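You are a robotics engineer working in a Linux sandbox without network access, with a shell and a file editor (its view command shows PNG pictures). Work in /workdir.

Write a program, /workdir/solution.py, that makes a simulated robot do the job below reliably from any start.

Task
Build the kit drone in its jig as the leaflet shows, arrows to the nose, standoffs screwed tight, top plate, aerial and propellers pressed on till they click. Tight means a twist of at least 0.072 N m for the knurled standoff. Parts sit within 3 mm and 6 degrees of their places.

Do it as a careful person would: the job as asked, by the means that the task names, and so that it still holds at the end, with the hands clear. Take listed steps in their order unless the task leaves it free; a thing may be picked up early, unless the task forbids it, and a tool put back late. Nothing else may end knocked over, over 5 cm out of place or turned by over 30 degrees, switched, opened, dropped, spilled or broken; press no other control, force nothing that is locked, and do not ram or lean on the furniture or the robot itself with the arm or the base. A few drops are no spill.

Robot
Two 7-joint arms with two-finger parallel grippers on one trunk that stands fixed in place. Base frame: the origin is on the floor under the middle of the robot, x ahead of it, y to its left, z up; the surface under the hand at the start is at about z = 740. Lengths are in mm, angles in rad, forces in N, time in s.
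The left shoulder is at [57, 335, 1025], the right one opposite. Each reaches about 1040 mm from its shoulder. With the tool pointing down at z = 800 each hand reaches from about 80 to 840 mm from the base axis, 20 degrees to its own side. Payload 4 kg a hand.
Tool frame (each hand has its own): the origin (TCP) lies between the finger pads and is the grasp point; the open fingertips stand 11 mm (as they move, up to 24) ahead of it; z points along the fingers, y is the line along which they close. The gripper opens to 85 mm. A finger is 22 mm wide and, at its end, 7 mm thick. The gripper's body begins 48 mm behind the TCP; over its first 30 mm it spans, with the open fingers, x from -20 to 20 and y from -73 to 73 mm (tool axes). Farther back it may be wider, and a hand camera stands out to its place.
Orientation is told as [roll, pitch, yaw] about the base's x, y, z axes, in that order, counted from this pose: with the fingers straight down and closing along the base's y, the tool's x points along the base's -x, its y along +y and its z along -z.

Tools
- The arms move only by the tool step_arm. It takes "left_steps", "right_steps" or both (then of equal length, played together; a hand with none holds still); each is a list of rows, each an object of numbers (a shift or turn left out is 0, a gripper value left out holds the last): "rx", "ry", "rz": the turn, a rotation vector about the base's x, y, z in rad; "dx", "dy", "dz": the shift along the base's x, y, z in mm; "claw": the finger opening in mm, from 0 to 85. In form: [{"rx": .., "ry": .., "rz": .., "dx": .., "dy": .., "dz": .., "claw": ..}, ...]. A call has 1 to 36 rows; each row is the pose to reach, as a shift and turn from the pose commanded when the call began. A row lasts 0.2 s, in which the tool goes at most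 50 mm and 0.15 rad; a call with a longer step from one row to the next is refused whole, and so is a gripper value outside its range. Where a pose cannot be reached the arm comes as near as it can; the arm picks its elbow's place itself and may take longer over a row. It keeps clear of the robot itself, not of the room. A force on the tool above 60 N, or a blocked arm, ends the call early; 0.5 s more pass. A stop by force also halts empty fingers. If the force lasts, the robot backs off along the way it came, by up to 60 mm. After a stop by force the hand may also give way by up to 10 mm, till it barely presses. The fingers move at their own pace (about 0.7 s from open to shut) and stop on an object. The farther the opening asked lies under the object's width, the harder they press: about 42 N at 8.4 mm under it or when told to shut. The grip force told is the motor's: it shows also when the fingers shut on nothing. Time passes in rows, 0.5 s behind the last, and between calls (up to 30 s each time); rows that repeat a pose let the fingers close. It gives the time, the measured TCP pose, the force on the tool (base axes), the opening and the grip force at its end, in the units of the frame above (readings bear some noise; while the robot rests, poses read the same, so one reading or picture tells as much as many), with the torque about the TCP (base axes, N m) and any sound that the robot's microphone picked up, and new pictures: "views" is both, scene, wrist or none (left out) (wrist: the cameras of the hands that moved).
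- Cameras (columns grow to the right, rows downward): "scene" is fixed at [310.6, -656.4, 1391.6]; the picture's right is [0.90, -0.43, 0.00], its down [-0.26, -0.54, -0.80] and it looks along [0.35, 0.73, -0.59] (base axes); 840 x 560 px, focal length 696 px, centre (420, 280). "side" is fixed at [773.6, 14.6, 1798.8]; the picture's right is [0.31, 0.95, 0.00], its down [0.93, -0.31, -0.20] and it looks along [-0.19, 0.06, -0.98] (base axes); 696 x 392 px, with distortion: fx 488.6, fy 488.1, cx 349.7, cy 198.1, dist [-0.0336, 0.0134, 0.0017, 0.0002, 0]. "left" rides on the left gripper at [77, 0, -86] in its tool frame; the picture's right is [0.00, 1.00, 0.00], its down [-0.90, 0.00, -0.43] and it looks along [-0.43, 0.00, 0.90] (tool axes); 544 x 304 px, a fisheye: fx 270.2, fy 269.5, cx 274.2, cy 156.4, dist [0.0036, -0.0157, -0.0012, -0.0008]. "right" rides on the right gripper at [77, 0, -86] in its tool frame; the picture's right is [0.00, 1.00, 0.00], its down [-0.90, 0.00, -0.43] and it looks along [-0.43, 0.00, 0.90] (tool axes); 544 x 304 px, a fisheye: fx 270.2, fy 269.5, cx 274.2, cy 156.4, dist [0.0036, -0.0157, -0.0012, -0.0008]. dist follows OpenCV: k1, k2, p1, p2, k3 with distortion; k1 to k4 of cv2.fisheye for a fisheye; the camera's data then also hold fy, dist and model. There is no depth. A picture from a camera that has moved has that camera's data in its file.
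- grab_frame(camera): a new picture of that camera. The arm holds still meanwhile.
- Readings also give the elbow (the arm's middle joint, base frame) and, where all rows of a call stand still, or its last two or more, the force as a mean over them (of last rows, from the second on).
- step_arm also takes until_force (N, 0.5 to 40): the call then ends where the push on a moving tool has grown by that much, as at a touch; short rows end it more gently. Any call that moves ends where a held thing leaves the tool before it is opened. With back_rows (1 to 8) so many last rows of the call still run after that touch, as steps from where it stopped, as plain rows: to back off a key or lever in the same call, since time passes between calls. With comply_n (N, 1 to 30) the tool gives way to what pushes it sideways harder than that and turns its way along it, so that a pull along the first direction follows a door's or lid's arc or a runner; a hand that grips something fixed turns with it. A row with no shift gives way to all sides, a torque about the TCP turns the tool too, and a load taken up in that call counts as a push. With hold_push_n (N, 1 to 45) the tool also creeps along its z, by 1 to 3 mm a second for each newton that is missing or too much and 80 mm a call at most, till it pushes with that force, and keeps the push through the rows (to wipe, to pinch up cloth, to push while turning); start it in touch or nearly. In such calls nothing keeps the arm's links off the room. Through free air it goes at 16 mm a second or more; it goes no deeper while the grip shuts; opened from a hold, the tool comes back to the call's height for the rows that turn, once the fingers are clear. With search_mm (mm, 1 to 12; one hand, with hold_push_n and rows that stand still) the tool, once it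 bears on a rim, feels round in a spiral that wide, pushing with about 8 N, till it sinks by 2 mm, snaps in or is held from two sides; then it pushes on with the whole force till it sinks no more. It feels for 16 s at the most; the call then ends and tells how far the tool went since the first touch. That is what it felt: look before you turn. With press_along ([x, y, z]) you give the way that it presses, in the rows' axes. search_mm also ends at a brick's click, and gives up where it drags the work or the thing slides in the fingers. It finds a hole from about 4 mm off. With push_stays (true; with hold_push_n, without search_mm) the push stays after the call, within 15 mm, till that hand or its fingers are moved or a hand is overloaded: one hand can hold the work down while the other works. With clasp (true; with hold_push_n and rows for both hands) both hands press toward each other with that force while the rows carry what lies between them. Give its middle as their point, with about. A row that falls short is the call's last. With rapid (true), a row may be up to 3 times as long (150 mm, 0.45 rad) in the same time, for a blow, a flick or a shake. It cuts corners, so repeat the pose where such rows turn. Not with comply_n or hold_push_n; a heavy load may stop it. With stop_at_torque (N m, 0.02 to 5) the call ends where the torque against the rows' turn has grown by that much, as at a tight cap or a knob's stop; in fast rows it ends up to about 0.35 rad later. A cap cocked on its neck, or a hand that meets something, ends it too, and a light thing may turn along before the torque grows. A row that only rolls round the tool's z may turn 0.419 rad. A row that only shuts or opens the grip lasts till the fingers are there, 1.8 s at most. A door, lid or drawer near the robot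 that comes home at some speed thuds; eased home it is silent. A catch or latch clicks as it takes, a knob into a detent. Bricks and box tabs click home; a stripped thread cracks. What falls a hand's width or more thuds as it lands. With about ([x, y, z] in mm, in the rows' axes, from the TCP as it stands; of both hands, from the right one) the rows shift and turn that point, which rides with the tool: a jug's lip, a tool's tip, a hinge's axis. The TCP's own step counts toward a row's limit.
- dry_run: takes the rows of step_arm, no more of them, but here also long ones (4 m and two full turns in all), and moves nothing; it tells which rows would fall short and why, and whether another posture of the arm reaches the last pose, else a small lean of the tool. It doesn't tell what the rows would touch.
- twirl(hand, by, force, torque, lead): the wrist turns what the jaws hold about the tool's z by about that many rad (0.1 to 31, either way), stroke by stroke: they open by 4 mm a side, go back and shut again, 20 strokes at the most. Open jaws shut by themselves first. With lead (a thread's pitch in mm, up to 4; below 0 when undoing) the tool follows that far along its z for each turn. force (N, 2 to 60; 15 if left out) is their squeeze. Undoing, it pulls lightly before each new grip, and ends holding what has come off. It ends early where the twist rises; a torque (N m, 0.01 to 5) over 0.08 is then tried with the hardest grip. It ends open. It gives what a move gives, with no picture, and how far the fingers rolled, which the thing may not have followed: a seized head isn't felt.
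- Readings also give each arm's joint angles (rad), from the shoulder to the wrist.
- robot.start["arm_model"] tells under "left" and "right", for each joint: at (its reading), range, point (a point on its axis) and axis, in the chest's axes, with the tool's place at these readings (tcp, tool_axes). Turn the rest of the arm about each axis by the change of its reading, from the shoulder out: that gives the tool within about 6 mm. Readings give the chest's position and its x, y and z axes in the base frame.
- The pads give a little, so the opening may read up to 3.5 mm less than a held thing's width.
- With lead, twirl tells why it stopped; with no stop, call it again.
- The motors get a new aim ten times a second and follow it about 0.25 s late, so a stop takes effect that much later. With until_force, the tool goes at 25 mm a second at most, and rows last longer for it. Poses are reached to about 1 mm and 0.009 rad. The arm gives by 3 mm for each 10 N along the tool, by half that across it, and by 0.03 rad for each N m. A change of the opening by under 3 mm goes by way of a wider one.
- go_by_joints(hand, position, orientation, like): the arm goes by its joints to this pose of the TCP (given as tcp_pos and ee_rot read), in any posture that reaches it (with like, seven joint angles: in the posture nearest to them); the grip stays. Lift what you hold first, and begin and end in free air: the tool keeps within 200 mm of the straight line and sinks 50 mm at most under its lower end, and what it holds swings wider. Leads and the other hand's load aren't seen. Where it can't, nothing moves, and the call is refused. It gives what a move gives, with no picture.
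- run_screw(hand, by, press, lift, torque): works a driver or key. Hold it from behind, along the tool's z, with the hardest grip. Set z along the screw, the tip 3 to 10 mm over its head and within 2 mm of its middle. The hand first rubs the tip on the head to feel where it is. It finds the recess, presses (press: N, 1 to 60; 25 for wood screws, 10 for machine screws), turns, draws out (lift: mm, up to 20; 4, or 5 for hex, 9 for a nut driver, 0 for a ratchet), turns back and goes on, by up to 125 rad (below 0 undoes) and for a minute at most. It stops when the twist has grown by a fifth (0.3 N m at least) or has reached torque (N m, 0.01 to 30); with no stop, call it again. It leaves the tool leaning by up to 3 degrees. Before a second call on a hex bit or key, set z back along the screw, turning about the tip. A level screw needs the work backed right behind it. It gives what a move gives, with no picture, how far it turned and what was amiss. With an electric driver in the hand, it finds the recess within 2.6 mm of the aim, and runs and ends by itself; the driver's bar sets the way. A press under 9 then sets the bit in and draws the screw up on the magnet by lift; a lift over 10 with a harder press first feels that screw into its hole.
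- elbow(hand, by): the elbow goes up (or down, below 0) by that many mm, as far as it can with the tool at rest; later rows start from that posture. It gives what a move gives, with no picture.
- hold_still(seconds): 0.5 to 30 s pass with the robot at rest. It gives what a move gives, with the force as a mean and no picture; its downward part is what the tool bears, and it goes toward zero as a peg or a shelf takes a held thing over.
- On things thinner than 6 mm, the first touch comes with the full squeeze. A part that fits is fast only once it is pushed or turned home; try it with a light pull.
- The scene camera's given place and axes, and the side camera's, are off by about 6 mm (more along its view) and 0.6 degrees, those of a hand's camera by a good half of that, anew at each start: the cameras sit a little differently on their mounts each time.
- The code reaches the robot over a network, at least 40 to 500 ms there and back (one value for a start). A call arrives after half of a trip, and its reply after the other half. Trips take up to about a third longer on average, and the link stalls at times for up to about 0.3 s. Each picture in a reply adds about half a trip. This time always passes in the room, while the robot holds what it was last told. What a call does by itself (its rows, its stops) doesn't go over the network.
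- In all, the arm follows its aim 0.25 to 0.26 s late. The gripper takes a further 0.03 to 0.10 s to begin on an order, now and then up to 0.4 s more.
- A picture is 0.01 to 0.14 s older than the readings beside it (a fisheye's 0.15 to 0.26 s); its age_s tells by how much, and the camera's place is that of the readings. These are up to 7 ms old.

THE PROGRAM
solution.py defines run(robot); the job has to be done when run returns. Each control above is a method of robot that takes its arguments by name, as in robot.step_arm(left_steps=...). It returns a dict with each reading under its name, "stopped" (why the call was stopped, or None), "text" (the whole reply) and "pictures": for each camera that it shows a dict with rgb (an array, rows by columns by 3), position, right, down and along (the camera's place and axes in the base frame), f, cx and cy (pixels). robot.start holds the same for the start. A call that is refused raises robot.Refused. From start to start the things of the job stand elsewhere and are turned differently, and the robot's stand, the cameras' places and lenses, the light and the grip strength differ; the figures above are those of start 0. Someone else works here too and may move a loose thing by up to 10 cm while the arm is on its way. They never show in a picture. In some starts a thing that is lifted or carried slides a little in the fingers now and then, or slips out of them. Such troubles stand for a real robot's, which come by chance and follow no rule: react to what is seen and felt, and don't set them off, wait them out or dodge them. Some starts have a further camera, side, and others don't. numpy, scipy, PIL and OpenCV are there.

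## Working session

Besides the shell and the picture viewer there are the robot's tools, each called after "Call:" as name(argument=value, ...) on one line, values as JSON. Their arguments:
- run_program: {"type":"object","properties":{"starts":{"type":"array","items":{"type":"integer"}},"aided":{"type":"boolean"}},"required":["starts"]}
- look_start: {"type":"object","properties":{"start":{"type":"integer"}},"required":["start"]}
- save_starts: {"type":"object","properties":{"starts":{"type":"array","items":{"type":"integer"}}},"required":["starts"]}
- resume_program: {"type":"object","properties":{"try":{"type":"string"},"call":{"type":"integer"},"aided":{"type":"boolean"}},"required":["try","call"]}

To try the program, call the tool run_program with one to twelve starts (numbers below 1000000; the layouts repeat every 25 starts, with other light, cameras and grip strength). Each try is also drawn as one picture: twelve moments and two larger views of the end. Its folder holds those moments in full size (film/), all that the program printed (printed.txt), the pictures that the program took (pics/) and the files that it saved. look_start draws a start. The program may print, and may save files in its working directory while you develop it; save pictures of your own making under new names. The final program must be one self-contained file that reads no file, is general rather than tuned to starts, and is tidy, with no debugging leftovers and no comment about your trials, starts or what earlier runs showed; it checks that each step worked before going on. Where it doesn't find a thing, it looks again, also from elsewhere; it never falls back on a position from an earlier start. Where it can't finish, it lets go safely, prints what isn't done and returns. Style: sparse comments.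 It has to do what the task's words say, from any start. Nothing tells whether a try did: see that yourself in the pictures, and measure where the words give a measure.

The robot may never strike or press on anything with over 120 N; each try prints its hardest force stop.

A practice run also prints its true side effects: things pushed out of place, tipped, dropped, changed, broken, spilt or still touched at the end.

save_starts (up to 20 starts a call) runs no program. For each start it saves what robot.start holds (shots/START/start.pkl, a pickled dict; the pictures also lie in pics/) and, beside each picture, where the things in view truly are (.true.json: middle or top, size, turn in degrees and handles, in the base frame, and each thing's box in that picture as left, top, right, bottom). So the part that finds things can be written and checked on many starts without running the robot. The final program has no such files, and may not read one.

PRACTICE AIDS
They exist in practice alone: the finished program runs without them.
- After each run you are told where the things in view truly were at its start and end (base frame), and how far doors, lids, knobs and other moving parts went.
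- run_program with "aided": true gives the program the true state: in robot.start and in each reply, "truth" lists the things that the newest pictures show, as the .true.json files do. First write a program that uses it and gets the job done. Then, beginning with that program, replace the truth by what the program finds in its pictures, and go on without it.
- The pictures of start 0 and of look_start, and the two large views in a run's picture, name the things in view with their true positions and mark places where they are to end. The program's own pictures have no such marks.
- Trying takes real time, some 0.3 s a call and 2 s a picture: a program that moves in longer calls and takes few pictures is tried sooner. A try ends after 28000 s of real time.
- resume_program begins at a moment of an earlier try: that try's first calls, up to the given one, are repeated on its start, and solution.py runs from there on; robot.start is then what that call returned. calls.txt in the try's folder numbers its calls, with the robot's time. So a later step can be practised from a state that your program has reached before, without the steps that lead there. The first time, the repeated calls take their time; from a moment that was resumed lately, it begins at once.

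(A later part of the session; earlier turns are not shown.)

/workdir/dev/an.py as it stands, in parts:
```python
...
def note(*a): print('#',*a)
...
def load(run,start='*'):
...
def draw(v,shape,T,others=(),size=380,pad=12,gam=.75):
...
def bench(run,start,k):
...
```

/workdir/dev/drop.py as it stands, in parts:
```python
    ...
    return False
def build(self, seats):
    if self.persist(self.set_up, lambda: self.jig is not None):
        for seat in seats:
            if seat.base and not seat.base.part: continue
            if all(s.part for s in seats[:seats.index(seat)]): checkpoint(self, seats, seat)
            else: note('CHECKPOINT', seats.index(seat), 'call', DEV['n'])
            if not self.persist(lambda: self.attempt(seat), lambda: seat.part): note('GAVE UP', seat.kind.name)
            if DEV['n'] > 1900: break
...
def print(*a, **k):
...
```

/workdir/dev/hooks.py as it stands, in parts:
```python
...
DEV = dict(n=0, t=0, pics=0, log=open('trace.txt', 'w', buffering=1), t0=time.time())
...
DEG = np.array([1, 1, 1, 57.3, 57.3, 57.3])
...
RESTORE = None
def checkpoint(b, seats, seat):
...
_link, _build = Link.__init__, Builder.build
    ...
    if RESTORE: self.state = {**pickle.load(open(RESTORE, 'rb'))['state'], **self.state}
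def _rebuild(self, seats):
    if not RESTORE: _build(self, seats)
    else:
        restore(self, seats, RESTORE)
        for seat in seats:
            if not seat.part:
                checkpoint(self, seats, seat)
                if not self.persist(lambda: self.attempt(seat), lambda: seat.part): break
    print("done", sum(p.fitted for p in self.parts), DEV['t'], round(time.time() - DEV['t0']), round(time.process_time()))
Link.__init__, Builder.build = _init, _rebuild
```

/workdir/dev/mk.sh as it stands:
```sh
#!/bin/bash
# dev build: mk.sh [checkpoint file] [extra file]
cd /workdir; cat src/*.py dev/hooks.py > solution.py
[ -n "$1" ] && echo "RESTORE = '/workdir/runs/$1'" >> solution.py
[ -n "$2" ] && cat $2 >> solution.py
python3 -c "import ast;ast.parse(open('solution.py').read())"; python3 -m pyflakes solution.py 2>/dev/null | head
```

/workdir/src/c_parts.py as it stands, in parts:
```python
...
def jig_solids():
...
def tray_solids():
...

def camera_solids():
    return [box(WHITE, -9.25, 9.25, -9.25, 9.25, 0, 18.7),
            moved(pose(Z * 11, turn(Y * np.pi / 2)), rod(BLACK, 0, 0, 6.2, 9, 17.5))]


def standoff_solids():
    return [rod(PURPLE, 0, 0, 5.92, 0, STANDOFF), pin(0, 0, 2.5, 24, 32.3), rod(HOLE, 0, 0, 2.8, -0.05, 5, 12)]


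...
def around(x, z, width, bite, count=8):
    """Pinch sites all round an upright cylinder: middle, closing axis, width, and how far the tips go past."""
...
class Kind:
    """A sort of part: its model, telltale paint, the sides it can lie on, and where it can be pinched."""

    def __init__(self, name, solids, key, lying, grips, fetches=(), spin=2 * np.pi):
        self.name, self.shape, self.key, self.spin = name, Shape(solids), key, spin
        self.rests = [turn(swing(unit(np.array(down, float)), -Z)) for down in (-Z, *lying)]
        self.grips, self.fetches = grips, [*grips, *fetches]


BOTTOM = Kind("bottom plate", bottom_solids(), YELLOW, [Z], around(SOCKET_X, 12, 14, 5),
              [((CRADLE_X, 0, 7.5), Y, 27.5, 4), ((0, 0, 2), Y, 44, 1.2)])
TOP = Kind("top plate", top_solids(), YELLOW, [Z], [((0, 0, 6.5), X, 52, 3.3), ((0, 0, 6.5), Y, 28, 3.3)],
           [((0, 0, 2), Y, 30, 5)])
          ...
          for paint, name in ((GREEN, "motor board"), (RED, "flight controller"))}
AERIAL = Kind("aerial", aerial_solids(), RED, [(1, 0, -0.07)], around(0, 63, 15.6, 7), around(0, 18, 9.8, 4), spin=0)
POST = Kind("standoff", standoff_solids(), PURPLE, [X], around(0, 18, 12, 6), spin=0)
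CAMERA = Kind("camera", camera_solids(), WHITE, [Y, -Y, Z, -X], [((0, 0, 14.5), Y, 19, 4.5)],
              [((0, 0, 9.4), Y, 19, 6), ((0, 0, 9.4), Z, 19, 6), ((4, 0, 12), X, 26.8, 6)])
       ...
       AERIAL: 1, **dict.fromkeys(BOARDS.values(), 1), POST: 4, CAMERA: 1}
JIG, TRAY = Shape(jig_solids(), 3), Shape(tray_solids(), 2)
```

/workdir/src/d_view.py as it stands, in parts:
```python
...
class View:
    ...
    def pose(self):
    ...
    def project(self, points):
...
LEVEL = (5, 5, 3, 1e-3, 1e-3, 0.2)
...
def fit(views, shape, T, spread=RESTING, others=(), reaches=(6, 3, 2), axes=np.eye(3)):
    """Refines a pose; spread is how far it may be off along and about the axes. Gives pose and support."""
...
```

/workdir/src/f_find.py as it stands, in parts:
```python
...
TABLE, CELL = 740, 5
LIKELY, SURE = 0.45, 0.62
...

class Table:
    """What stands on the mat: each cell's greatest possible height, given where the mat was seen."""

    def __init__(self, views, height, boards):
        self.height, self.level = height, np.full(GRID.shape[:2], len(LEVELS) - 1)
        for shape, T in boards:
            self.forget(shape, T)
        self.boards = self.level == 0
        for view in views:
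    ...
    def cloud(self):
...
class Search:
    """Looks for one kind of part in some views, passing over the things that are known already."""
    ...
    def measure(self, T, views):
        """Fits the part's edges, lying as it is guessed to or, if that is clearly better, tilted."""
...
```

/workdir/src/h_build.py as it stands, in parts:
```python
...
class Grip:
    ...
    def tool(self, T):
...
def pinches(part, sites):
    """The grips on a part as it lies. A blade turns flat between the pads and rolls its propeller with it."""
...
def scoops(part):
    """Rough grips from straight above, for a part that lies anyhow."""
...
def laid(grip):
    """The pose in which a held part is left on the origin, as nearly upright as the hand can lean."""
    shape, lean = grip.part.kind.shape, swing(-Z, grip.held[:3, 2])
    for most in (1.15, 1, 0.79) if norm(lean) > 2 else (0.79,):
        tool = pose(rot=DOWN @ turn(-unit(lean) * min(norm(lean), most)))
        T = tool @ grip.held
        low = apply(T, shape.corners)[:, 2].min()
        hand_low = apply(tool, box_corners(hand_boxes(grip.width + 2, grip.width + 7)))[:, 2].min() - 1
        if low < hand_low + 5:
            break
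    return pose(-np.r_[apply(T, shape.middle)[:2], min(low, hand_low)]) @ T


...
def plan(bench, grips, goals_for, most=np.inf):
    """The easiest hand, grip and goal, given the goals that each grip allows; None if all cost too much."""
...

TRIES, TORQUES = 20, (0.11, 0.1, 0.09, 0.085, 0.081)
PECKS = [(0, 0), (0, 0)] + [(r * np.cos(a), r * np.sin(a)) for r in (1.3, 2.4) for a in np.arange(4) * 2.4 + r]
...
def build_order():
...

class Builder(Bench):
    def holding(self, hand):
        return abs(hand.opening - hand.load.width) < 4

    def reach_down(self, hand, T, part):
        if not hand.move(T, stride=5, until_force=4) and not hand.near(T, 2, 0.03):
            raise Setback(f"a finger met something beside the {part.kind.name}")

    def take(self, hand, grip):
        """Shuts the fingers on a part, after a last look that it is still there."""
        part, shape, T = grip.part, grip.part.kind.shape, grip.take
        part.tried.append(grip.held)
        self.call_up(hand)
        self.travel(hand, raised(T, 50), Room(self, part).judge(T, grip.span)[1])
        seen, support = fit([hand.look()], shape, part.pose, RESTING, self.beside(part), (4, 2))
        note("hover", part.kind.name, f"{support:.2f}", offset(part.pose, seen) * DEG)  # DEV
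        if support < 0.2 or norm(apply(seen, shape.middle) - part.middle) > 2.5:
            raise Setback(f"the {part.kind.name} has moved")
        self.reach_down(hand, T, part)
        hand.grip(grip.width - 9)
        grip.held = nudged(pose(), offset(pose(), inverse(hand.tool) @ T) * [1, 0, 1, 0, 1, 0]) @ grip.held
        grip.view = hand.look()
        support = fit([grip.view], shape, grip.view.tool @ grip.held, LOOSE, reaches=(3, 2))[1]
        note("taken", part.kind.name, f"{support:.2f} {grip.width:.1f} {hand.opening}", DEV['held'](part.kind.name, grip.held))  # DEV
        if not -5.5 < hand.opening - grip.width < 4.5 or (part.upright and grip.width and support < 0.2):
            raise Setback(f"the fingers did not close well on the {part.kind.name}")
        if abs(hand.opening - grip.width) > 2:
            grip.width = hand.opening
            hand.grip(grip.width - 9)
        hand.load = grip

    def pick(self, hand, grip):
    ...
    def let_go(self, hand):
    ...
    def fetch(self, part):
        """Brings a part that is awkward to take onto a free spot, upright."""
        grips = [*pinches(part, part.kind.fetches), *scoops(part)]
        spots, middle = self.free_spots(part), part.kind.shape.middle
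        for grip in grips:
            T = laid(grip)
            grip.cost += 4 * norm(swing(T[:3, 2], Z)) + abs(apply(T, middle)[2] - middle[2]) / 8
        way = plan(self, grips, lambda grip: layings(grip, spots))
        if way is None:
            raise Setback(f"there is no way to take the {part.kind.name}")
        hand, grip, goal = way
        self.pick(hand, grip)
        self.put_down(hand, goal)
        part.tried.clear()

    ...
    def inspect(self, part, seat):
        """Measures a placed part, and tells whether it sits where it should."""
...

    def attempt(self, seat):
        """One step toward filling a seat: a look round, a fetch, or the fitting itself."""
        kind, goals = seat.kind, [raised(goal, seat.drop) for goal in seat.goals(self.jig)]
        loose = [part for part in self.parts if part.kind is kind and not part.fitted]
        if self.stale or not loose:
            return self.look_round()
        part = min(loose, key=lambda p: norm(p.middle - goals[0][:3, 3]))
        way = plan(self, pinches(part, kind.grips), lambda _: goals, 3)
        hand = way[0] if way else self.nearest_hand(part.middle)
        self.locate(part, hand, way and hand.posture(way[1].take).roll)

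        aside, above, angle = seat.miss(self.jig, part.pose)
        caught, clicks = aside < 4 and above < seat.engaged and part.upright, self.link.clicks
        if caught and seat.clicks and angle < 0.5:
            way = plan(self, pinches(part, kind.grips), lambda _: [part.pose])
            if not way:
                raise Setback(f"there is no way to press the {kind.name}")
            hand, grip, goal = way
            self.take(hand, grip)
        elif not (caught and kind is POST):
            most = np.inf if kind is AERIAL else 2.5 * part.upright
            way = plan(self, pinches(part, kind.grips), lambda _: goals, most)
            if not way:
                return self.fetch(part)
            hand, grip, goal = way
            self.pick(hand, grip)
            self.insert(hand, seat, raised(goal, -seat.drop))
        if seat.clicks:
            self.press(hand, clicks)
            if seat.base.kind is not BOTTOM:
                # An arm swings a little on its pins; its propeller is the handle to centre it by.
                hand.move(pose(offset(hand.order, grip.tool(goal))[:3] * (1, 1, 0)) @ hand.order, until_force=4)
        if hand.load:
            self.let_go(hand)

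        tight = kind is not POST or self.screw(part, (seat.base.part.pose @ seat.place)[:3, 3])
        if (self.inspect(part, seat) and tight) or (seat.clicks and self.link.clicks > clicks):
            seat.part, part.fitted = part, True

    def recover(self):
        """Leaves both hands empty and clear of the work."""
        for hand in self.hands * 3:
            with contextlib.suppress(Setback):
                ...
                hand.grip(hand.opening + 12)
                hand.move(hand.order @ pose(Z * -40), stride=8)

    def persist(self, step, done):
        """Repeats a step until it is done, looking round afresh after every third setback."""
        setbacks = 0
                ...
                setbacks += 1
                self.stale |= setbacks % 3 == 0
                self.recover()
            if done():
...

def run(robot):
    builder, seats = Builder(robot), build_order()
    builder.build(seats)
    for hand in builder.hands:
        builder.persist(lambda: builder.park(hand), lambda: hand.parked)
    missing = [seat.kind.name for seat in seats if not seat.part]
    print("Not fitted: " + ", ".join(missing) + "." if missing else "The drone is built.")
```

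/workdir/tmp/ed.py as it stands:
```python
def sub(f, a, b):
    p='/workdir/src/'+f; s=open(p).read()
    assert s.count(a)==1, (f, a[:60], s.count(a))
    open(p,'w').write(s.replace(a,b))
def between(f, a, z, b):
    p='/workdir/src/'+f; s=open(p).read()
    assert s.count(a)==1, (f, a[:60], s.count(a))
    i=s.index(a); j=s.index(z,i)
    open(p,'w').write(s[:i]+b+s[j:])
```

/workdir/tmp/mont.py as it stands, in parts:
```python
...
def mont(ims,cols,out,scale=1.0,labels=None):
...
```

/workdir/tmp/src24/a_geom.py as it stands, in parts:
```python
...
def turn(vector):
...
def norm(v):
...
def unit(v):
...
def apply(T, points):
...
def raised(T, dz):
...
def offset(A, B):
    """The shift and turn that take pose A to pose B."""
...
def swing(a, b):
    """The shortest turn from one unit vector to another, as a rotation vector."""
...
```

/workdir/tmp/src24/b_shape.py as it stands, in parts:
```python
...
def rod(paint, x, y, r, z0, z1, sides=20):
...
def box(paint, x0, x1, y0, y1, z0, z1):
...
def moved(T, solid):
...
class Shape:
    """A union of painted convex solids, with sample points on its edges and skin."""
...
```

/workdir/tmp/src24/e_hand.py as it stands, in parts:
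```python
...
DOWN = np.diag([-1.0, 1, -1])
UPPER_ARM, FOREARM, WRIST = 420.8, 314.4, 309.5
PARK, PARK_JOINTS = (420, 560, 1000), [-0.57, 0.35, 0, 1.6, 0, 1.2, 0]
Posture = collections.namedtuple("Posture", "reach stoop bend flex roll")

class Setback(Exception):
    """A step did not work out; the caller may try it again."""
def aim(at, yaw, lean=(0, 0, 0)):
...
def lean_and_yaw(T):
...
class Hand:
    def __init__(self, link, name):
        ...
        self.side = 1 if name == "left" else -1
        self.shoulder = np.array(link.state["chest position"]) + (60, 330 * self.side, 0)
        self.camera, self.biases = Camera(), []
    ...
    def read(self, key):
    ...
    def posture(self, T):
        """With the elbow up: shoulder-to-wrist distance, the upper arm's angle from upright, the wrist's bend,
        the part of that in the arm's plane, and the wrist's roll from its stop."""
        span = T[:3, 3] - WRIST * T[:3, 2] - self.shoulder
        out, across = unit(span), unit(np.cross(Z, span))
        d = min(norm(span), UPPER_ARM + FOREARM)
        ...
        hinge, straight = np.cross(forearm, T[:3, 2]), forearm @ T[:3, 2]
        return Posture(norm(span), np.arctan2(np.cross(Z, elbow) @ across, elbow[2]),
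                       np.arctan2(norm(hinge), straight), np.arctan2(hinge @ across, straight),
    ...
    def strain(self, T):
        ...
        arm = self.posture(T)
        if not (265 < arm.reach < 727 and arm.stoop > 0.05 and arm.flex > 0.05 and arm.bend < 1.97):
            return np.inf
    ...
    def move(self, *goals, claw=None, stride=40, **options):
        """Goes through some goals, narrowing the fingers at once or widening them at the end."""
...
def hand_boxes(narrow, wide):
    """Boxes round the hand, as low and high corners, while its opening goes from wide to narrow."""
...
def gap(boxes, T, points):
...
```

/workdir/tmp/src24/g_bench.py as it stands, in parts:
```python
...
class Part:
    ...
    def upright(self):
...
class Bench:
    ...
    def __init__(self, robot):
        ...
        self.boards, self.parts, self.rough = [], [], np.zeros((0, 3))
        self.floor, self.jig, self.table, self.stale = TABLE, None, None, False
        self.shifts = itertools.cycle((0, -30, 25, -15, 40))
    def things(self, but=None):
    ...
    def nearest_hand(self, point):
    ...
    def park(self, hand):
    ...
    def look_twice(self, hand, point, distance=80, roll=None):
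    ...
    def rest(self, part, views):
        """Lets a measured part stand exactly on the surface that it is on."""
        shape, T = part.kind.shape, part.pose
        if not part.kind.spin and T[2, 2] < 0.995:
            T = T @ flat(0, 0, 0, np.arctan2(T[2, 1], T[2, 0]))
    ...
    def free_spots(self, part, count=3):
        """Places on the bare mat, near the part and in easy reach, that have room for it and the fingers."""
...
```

```bash
cd /workdir && rm -rf tmp/src26 && cp -r src tmp/src26 && cat > tmp/e1.py <<'E'
exec(open('tmp/ed.py').read())
# camera
between('c_parts.py','def camera_solids():','def standoff_solids','''def camera_solids():
    return [box(WHITE, -9.25, 9.25, -9.25, 9.25, 0, 18.7),
            moved(pose(Z * 10.85, turn(Y * np.pi / 2)), rod(BLACK, 0, 0, 6.2, 9, 17.5))]


''')
sub('c_parts.py','JIG, TRAY = Shape(jig_solids(), 3), Shape(tray_solids(), 2)','''JIG, TRAY = Shape(jig_solids(), 3), Shape(tray_solids(), 2)
CUBE, LENS = (Shape([solid], 1) for solid in camera_solids())''')
sub('f_find.py','class Table:','''def righted(views, T):
    """The camera's true pose. It looks the same from four sides, but that its lens sits nearer the top."""
    cube = fit(views, CUBE, T, LEVEL, [(LENS, T)], (2, 2))[0]
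    centred = cube @ pose(Z * (CUBE.middle - LENS.middle))
    lens = fit(views, LENS, centred, (2, 2, 2, 1e-3, 1e-3, 1e-3), [(CUBE, cube)], (4, 3, 2, 2))[0]
    ways = [T @ pose(CUBE.middle, turn(X * k * np.pi / 2)) @ pose(-CUBE.middle) for k in range(4)]
    return max(ways, key=lambda way: way[:3, 2] @ offset(centred, lens)[:3])


class Table:''')
sub('g_bench.py','''        shape, T = part.kind.shape, part.pose
        if not part.kind.spin''','''        shape, T = part.kind.shape, righted(views, part.pose) if part.kind is CAMERA else part.pose
        if not part.kind.spin''')
# wrist clear of the body
sub('e_hand.py','"reach stoop bend flex roll"','"reach room stoop bend flex roll"')
sub('e_hand.py','''        """With the elbow up: shoulder-to-wrist distance, the upper arm's angle from upright, the wrist's bend,
        the part of that in the arm's plane, and the wrist's roll from its stop."""
        span = T[:3, 3] - WRIST * T[:3, 2] - self.shoulder
''','''        """With the elbow up: the wrist's distance from its shoulder and from the rest of the body, the upper arm's
        angle from upright, the wrist's bend, the part of that in the arm's plane, and its roll from its stop."""
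        span = T[:3, 3] - WRIST * T[:3, 2] - self.shoulder
        room = norm(span - Y * self.side * np.clip(span[1] * self.side, -2 * SHOULDER, -SHOULDER))
''')
sub('e_hand.py','Posture(norm(span), np.arctan2','Posture(norm(span), room, np.arctan2')
sub('e_hand.py','UPPER_ARM, FOREARM, WRIST = 420.8, 314.4, 309.5','SHOULDER, UPPER_ARM, FOREARM, WRIST = 330, 420.8, 314.4, 309.5')
sub('e_hand.py','(60, 330 * self.side, 0)','(60, SHOULDER * self.side, 0)')
sub('e_hand.py','265 < arm.reach < 727 and arm.stoop > 0.05 and arm.flex > 0.05 and','265 < arm.reach < 727 and arm.room > 170 and min(arm.stoop, arm.flex) > 0.05 and')
sub('h_build.py','''                hand.move(hand.order @ pose(Z * -40), stride=8)
''','''                if not hand.move(hand.order @ pose(Z * -40), stride=8):
                    hand.move(aim(hand.order[:3, 3] + Z * 30, lean_and_yaw(hand.order)[1]), until_force=5)
''')
# aerial is laid flat
sub('c_parts.py','''    """A sort of part: its model, telltale paint, the sides it can lie on, and where it can be pinched."""

    def __init__(self, name, solids, key, lying, grips, fetches=(), spin=2 * np.pi):
        self.name, self.shape, self.key, self.spin = name, Shape(solids), key, spin
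''','''    """A sort of part: its model, telltale paint, the sides it can lie on, where it can be pinched, the turn
    after which it looks the same, and the slant at which it is best left on the mat."""

    def __init__(self, name, solids, key, lying, grips, fetches=(), spin=2 * np.pi, slant=0):
        self.name, self.shape, self.key, self.spin, self.slant = name, Shape(solids), key, spin, slant
''')
sub('c_parts.py','around(0, 18, 9.8, 4), spin=0)','around(0, 18, 9.8, 4),\n              spin=0, slant=1.5)')
sub('h_build.py','''    """The pose in which a held part is left on the origin, as nearly upright as the hand can lean."""
    shape, lean = grip.part.kind.shape, swing(-Z, grip.held[:3, 2])
''','''    """The pose in which a held part is left on the origin, as near its best slant as the hand can lean."""
    shape, lean = grip.part.kind.shape, swing(-Z, grip.held[:3, 2])
    lean -= unit(lean + 1e-3 * Y) * grip.part.kind.slant
''')
sub('h_build.py','''        """Brings a part that is awkward to take onto a free spot, upright."""
        grips = [*pinches(part, part.kind.fetches), *scoops(part)]
        spots, middle = self.free_spots(part), part.kind.shape.middle
        for grip in grips:
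            T = laid(grip)
            grip.cost += 4 * norm(swing(T[:3, 2], Z)) + abs(apply(T, middle)[2] - middle[2]) / 8
''','''        """Brings a part that is awkward to take onto a free spot, the right way up."""
        grips = [*pinches(part, part.kind.fetches), *scoops(part)]
        spots, middle, slant = self.free_spots(part), part.kind.shape.middle, part.kind.slant
        for grip in grips:
            T = laid(grip)
            fall = apply(T, middle)[2] - middle[2] * np.cos(slant)
            grip.cost += 4 * abs(norm(swing(T[:3, 2], Z)) - slant) + abs(fall) / 8
''')
sub('h_build.py','''        hand, grip, goal = way
        self.pick(hand, grip)
        self.put_down''','''        hand, grip, goal = way
        self.shaken |= norm(part.middle - self.jig[:3, 3]) < 150
        self.pick(hand, grip)
        self.put_down''')
sub('h_build.py','''            most = np.inf if kind is AERIAL else 2.5 * part.upright
            way = plan(self, pinches(part, kind.grips), lambda _: goals, most)
''','''            ready = part.upright or (kind.slant and part.middle[2] < self.floor + 10)
            grips = [grip for grip in pinches(part, kind.grips) if ready and grip.held[2, 2] < -0.57]
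            way = plan(self, grips, lambda _: goals, np.inf if kind.slant and part.upright else 2.5)
''')
# yielding parts
sub('h_build.py','''        hand.grip(grip.width - 9)
        grip.held = nudged''','''        hand.grip(grip.width - 9)
        least = grip.width - 5.5
        if not part.upright and hand.opening < least:
            # A propped part gives way before it is pinched.
            hand.grip(0.6 * grip.width - 9)
            if gap(hand_boxes(hand.opening, grip.width), T, self.cloud(part)) > 1:
                least = 0.6 * grip.width - 4
        grip.held = nudged''')
sub('h_build.py','if not -5.5 < hand.opening - grip.width < 4.5 or','if not least < hand.opening < grip.width + 4.5 or')
# the frame in its jig
sub('g_bench.py','self.floor, self.jig, self.table, self.stale = TABLE, None, None, False','self.floor, self.jig, self.table, self.stale, self.shaken = TABLE, None, None, False, False')
sub('h_build.py','''class Builder(Bench):
''','''def assembly(seats):
    """The parts on some seats as one kind of part, which is held by the last one that is fast on the frame."""
    handle = [seat.kind for seat in seats if seat.kind in (BOTTOM, POST, TOP)][-1]
    return Kind("drone", [moved(seat.place, solid) for seat in seats for solid in seat.kind.shape.solids], YELLOW, [],
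                [(apply(seat.place, at), *rest) for seat in seats if seat.kind is handle for at, *rest in handle.grips])


class Builder(Bench):
    def __init__(self, robot):
        super().__init__(robot)
        self.seats = build_order()

''')
sub('h_build.py','''    def attempt(self, seat):''','''    def reseat(self, drone):
        """Looks whether the drone sits in its jig. If it has been lifted onto the jig's walls, puts it back."""
        views = self.look_twice(self.nearest_hand(drone.middle), drone.middle, 130)
        search = Search(drone.kind, views, self.things(drone), self.table)
        score, drone.pose = search.measure(self.jig, views)
        note("frame", f"{score:.2f}", offset(self.jig, drone.pose) * DEG)  # DEV
        for better, T in search.run(1, drone.middle) if score < SURE else ():
            note("frame found", f"{better:.2f}", offset(self.jig, T) * DEG)  # DEV
            if better > score + 0.05:
                score, drone.pose = better, T
        miss = offset(self.jig, drone.pose)
        if score < LIKELY or (norm(miss[:3]) < 3 and norm(miss[3:]) < 0.04):
            return
        way = plan(self, pinches(drone, drone.kind.grips), lambda _: [self.jig])
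        if way:
            hand, grip, _ = way
            self.take(hand, grip)
            T = grip.tool(self.jig)
            hand.move(raised(hand.order, 10), raised(T, 12), raised(T, -1), stride=2, until_force=7)
            self.let_go(hand)
        raise Setback("the drone was out of its jig")

    def check_drone(self):
        """Reseats what has been built so far, taking it for one part meanwhile."""
        parts, drone = self.parts, Part(assembly([seat for seat in self.seats if seat.part]), self.jig)
        self.parts = [drone] + [part for part in parts if not part.fitted]
        try:
            self.reseat(drone)
            self.shaken = False
        finally:
            self.parts = parts

    def attempt(self, seat):''')
sub('h_build.py','''        if self.stale or not loose:
''','''        if self.shaken and seat.base:
            self.check_drone()
        if self.stale or not loose:
''')
sub('h_build.py','''        if (self.inspect(part, seat) and tight) or (seat.clicks and self.link.clicks > clicks):
            seat.part, part.fitted = part, True
''','''        if not (self.inspect(part, seat) and tight) and not (seat.clicks and self.link.clicks > clicks):
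            raise Setback(f"the {kind.name} is not home")
        seat.part, part.fitted = part, True
''')
sub('h_build.py','''                self.stale |= setbacks % 3 == 0
''','''                self.stale, self.shaken = self.stale or setbacks % 3 == 0, True
''')
sub('h_build.py','TRIES, TORQUES = 20,','TRIES, TORQUES = 24,')
between('h_build.py','    def build(self, seats):','def run(robot)','''    def build(self):
        """Fills the seats in their order. Gives what is left undone."""
        if self.persist(self.set_up, lambda: self.jig is not None):
            for seat in self.seats:
                checkpoint(self, self.seats, seat)  # DEV
                if not self.persist(lambda: self.attempt(seat), lambda: seat.part):
                    break
        missing = [seat.kind.name for seat in self.seats if not seat.part]
        if missing:
            return "fitting the " + ", ".join(missing)
        self.shaken = True
        return None if self.persist(self.check_drone, lambda: not self.shaken) else "seating the drone in its jig"


''')
p='/workdir/src/h_build.py';s=open(p).read();s=s[:s.index('def run(robot)')]+'''def run(robot):
    builder = Builder(robot)
    undone = builder.build()
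    for hand in builder.hands:
        builder.persist(lambda: builder.park(hand), lambda: hand.parked)
    print(f"Not done: {undone}." if undone else "The drone is built.")
''';open(p,'w').write(s)
p='/workdir/dev/hooks.py';s=open(p).read()
s=s.replace('def _rebuild(self, seats):\n    if not RESTORE: _build(self, seats)','def _rebuild(self):\n    seats, out = self.seats, None\n    if not RESTORE: out = _build(self)').replace("round(time.process_time()))\n","round(time.process_time()))\n    return out\n");open(p,'w').write(s)
p='/workdir/dev/drop.py';s=open(p).read()
s=s.replace('def build(self, seats):\n','def build(self):\n    seats = self.seats\n');open(p,'w').write(s)
E
python3 tmp/e1.py && cat > tmp/c6.py <<'E'
exec(open('dev/an.py').read())
G=pickle.load(open('tmp/camviews.pkl','rb'));P=pickle.load(open('tmp/camposes.pkl','rb'))
bad=0
for (run,s,vs,t,at,yaw,tilt),T in zip(G,P):
    r=[round(np.degrees(np.arccos(righted(vs[-2:],T@pose(CUBE.middle,turn(X*k*np.pi/2))@pose(-CUBE.middle))[2,2].clip(-1,1)))) for k in range(4)]
    if any(abs(x-t['tilt'])>10 for x in r): print(run,s,t['tilt'],r)
print('camera done')
def test(run,s,k,ns):
    b=bench(run,s,k);V=load(run,s)
    if isinstance(ns,int): ns=sorted([n for n in V if ns-14<n<=ns+8],key=lambda n:norm(V[n].project(b.jig[:3,3])-(274,190)))[:2]
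    t=time.time();kind=assembly(build_order()[:k]);views=[V[n] for n in ns];b.parts=[p for p in b.parts if not p.fitted]
    S=Search(kind,views,b.things(),b.table);sc,T=S.measure(b.jig,views);print(run,s,k,ns,f'{sc:.2f}',offset(b.jig,T)*DEG,round(time.time()-t))
    for sc,T in S.run(1,b.jig[:3,3]): print('   found',f'{sc:.2f}',offset(b.jig,T)*DEG,round(time.time()-t))
    return [draw(v,kind.shape,T) for v in views]
ims=test(26,219,13,1025)+test(26,219,13,[901,904])+test(26,303,15,1412)+test(26,309,12,841)
mont(ims,4,'tmp/a.png',1,['']*8)
E
python3 tmp/c6.py
```

```text
camera done
26 219 13 [1025, 1028] 0.33 [ 0.04 -2.03  0.14 -0.03  0.02 -1.88] 2
   found 0.68 [ 0.48 -7.37  5.53 -2.77 -0.74 -6.39] 5
26 219 13 [901, 904] 0.70 [ 0.81 -0.1   0.29 -0.01  0.09  0.21] 2
   found 0.70 [ 0.81 -0.1   0.29 -0.01  0.1   0.21] 5
26 303 15 [1408, 1414] 0.64 [-0.65  0.01  0.4  -0.01 -0.16 -0.46] 2
   found 0.64 [-0.65  0.    0.41 -0.01 -0.15 -0.46] 5
26 309 12 [848, 836] 0.63 [-0.33  0.03  0.32 -0.03  0.07 -0.1 ] 1
   found 0.63 [-0.34  0.02  0.3   0.01 -0.09 -0.15] 5
```

View /workdir/tmp/a.png

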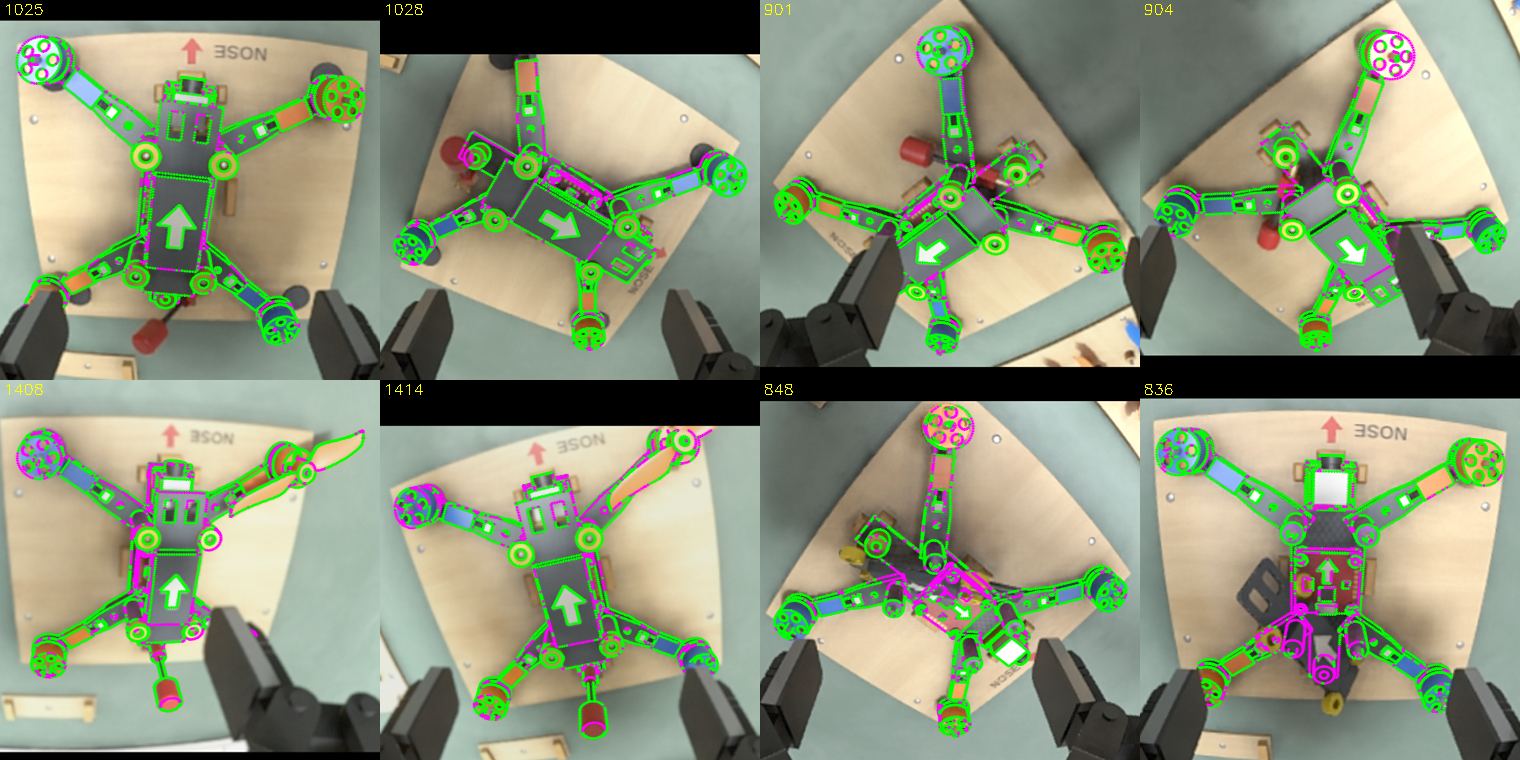

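```bash
cd /workdir && bash dev/mk.sh && df -h /workdir | tail -1 && du -sh runs
```

```text
/dev/vda        252G  6.6G   75G   9% /
4.8G	runs
```

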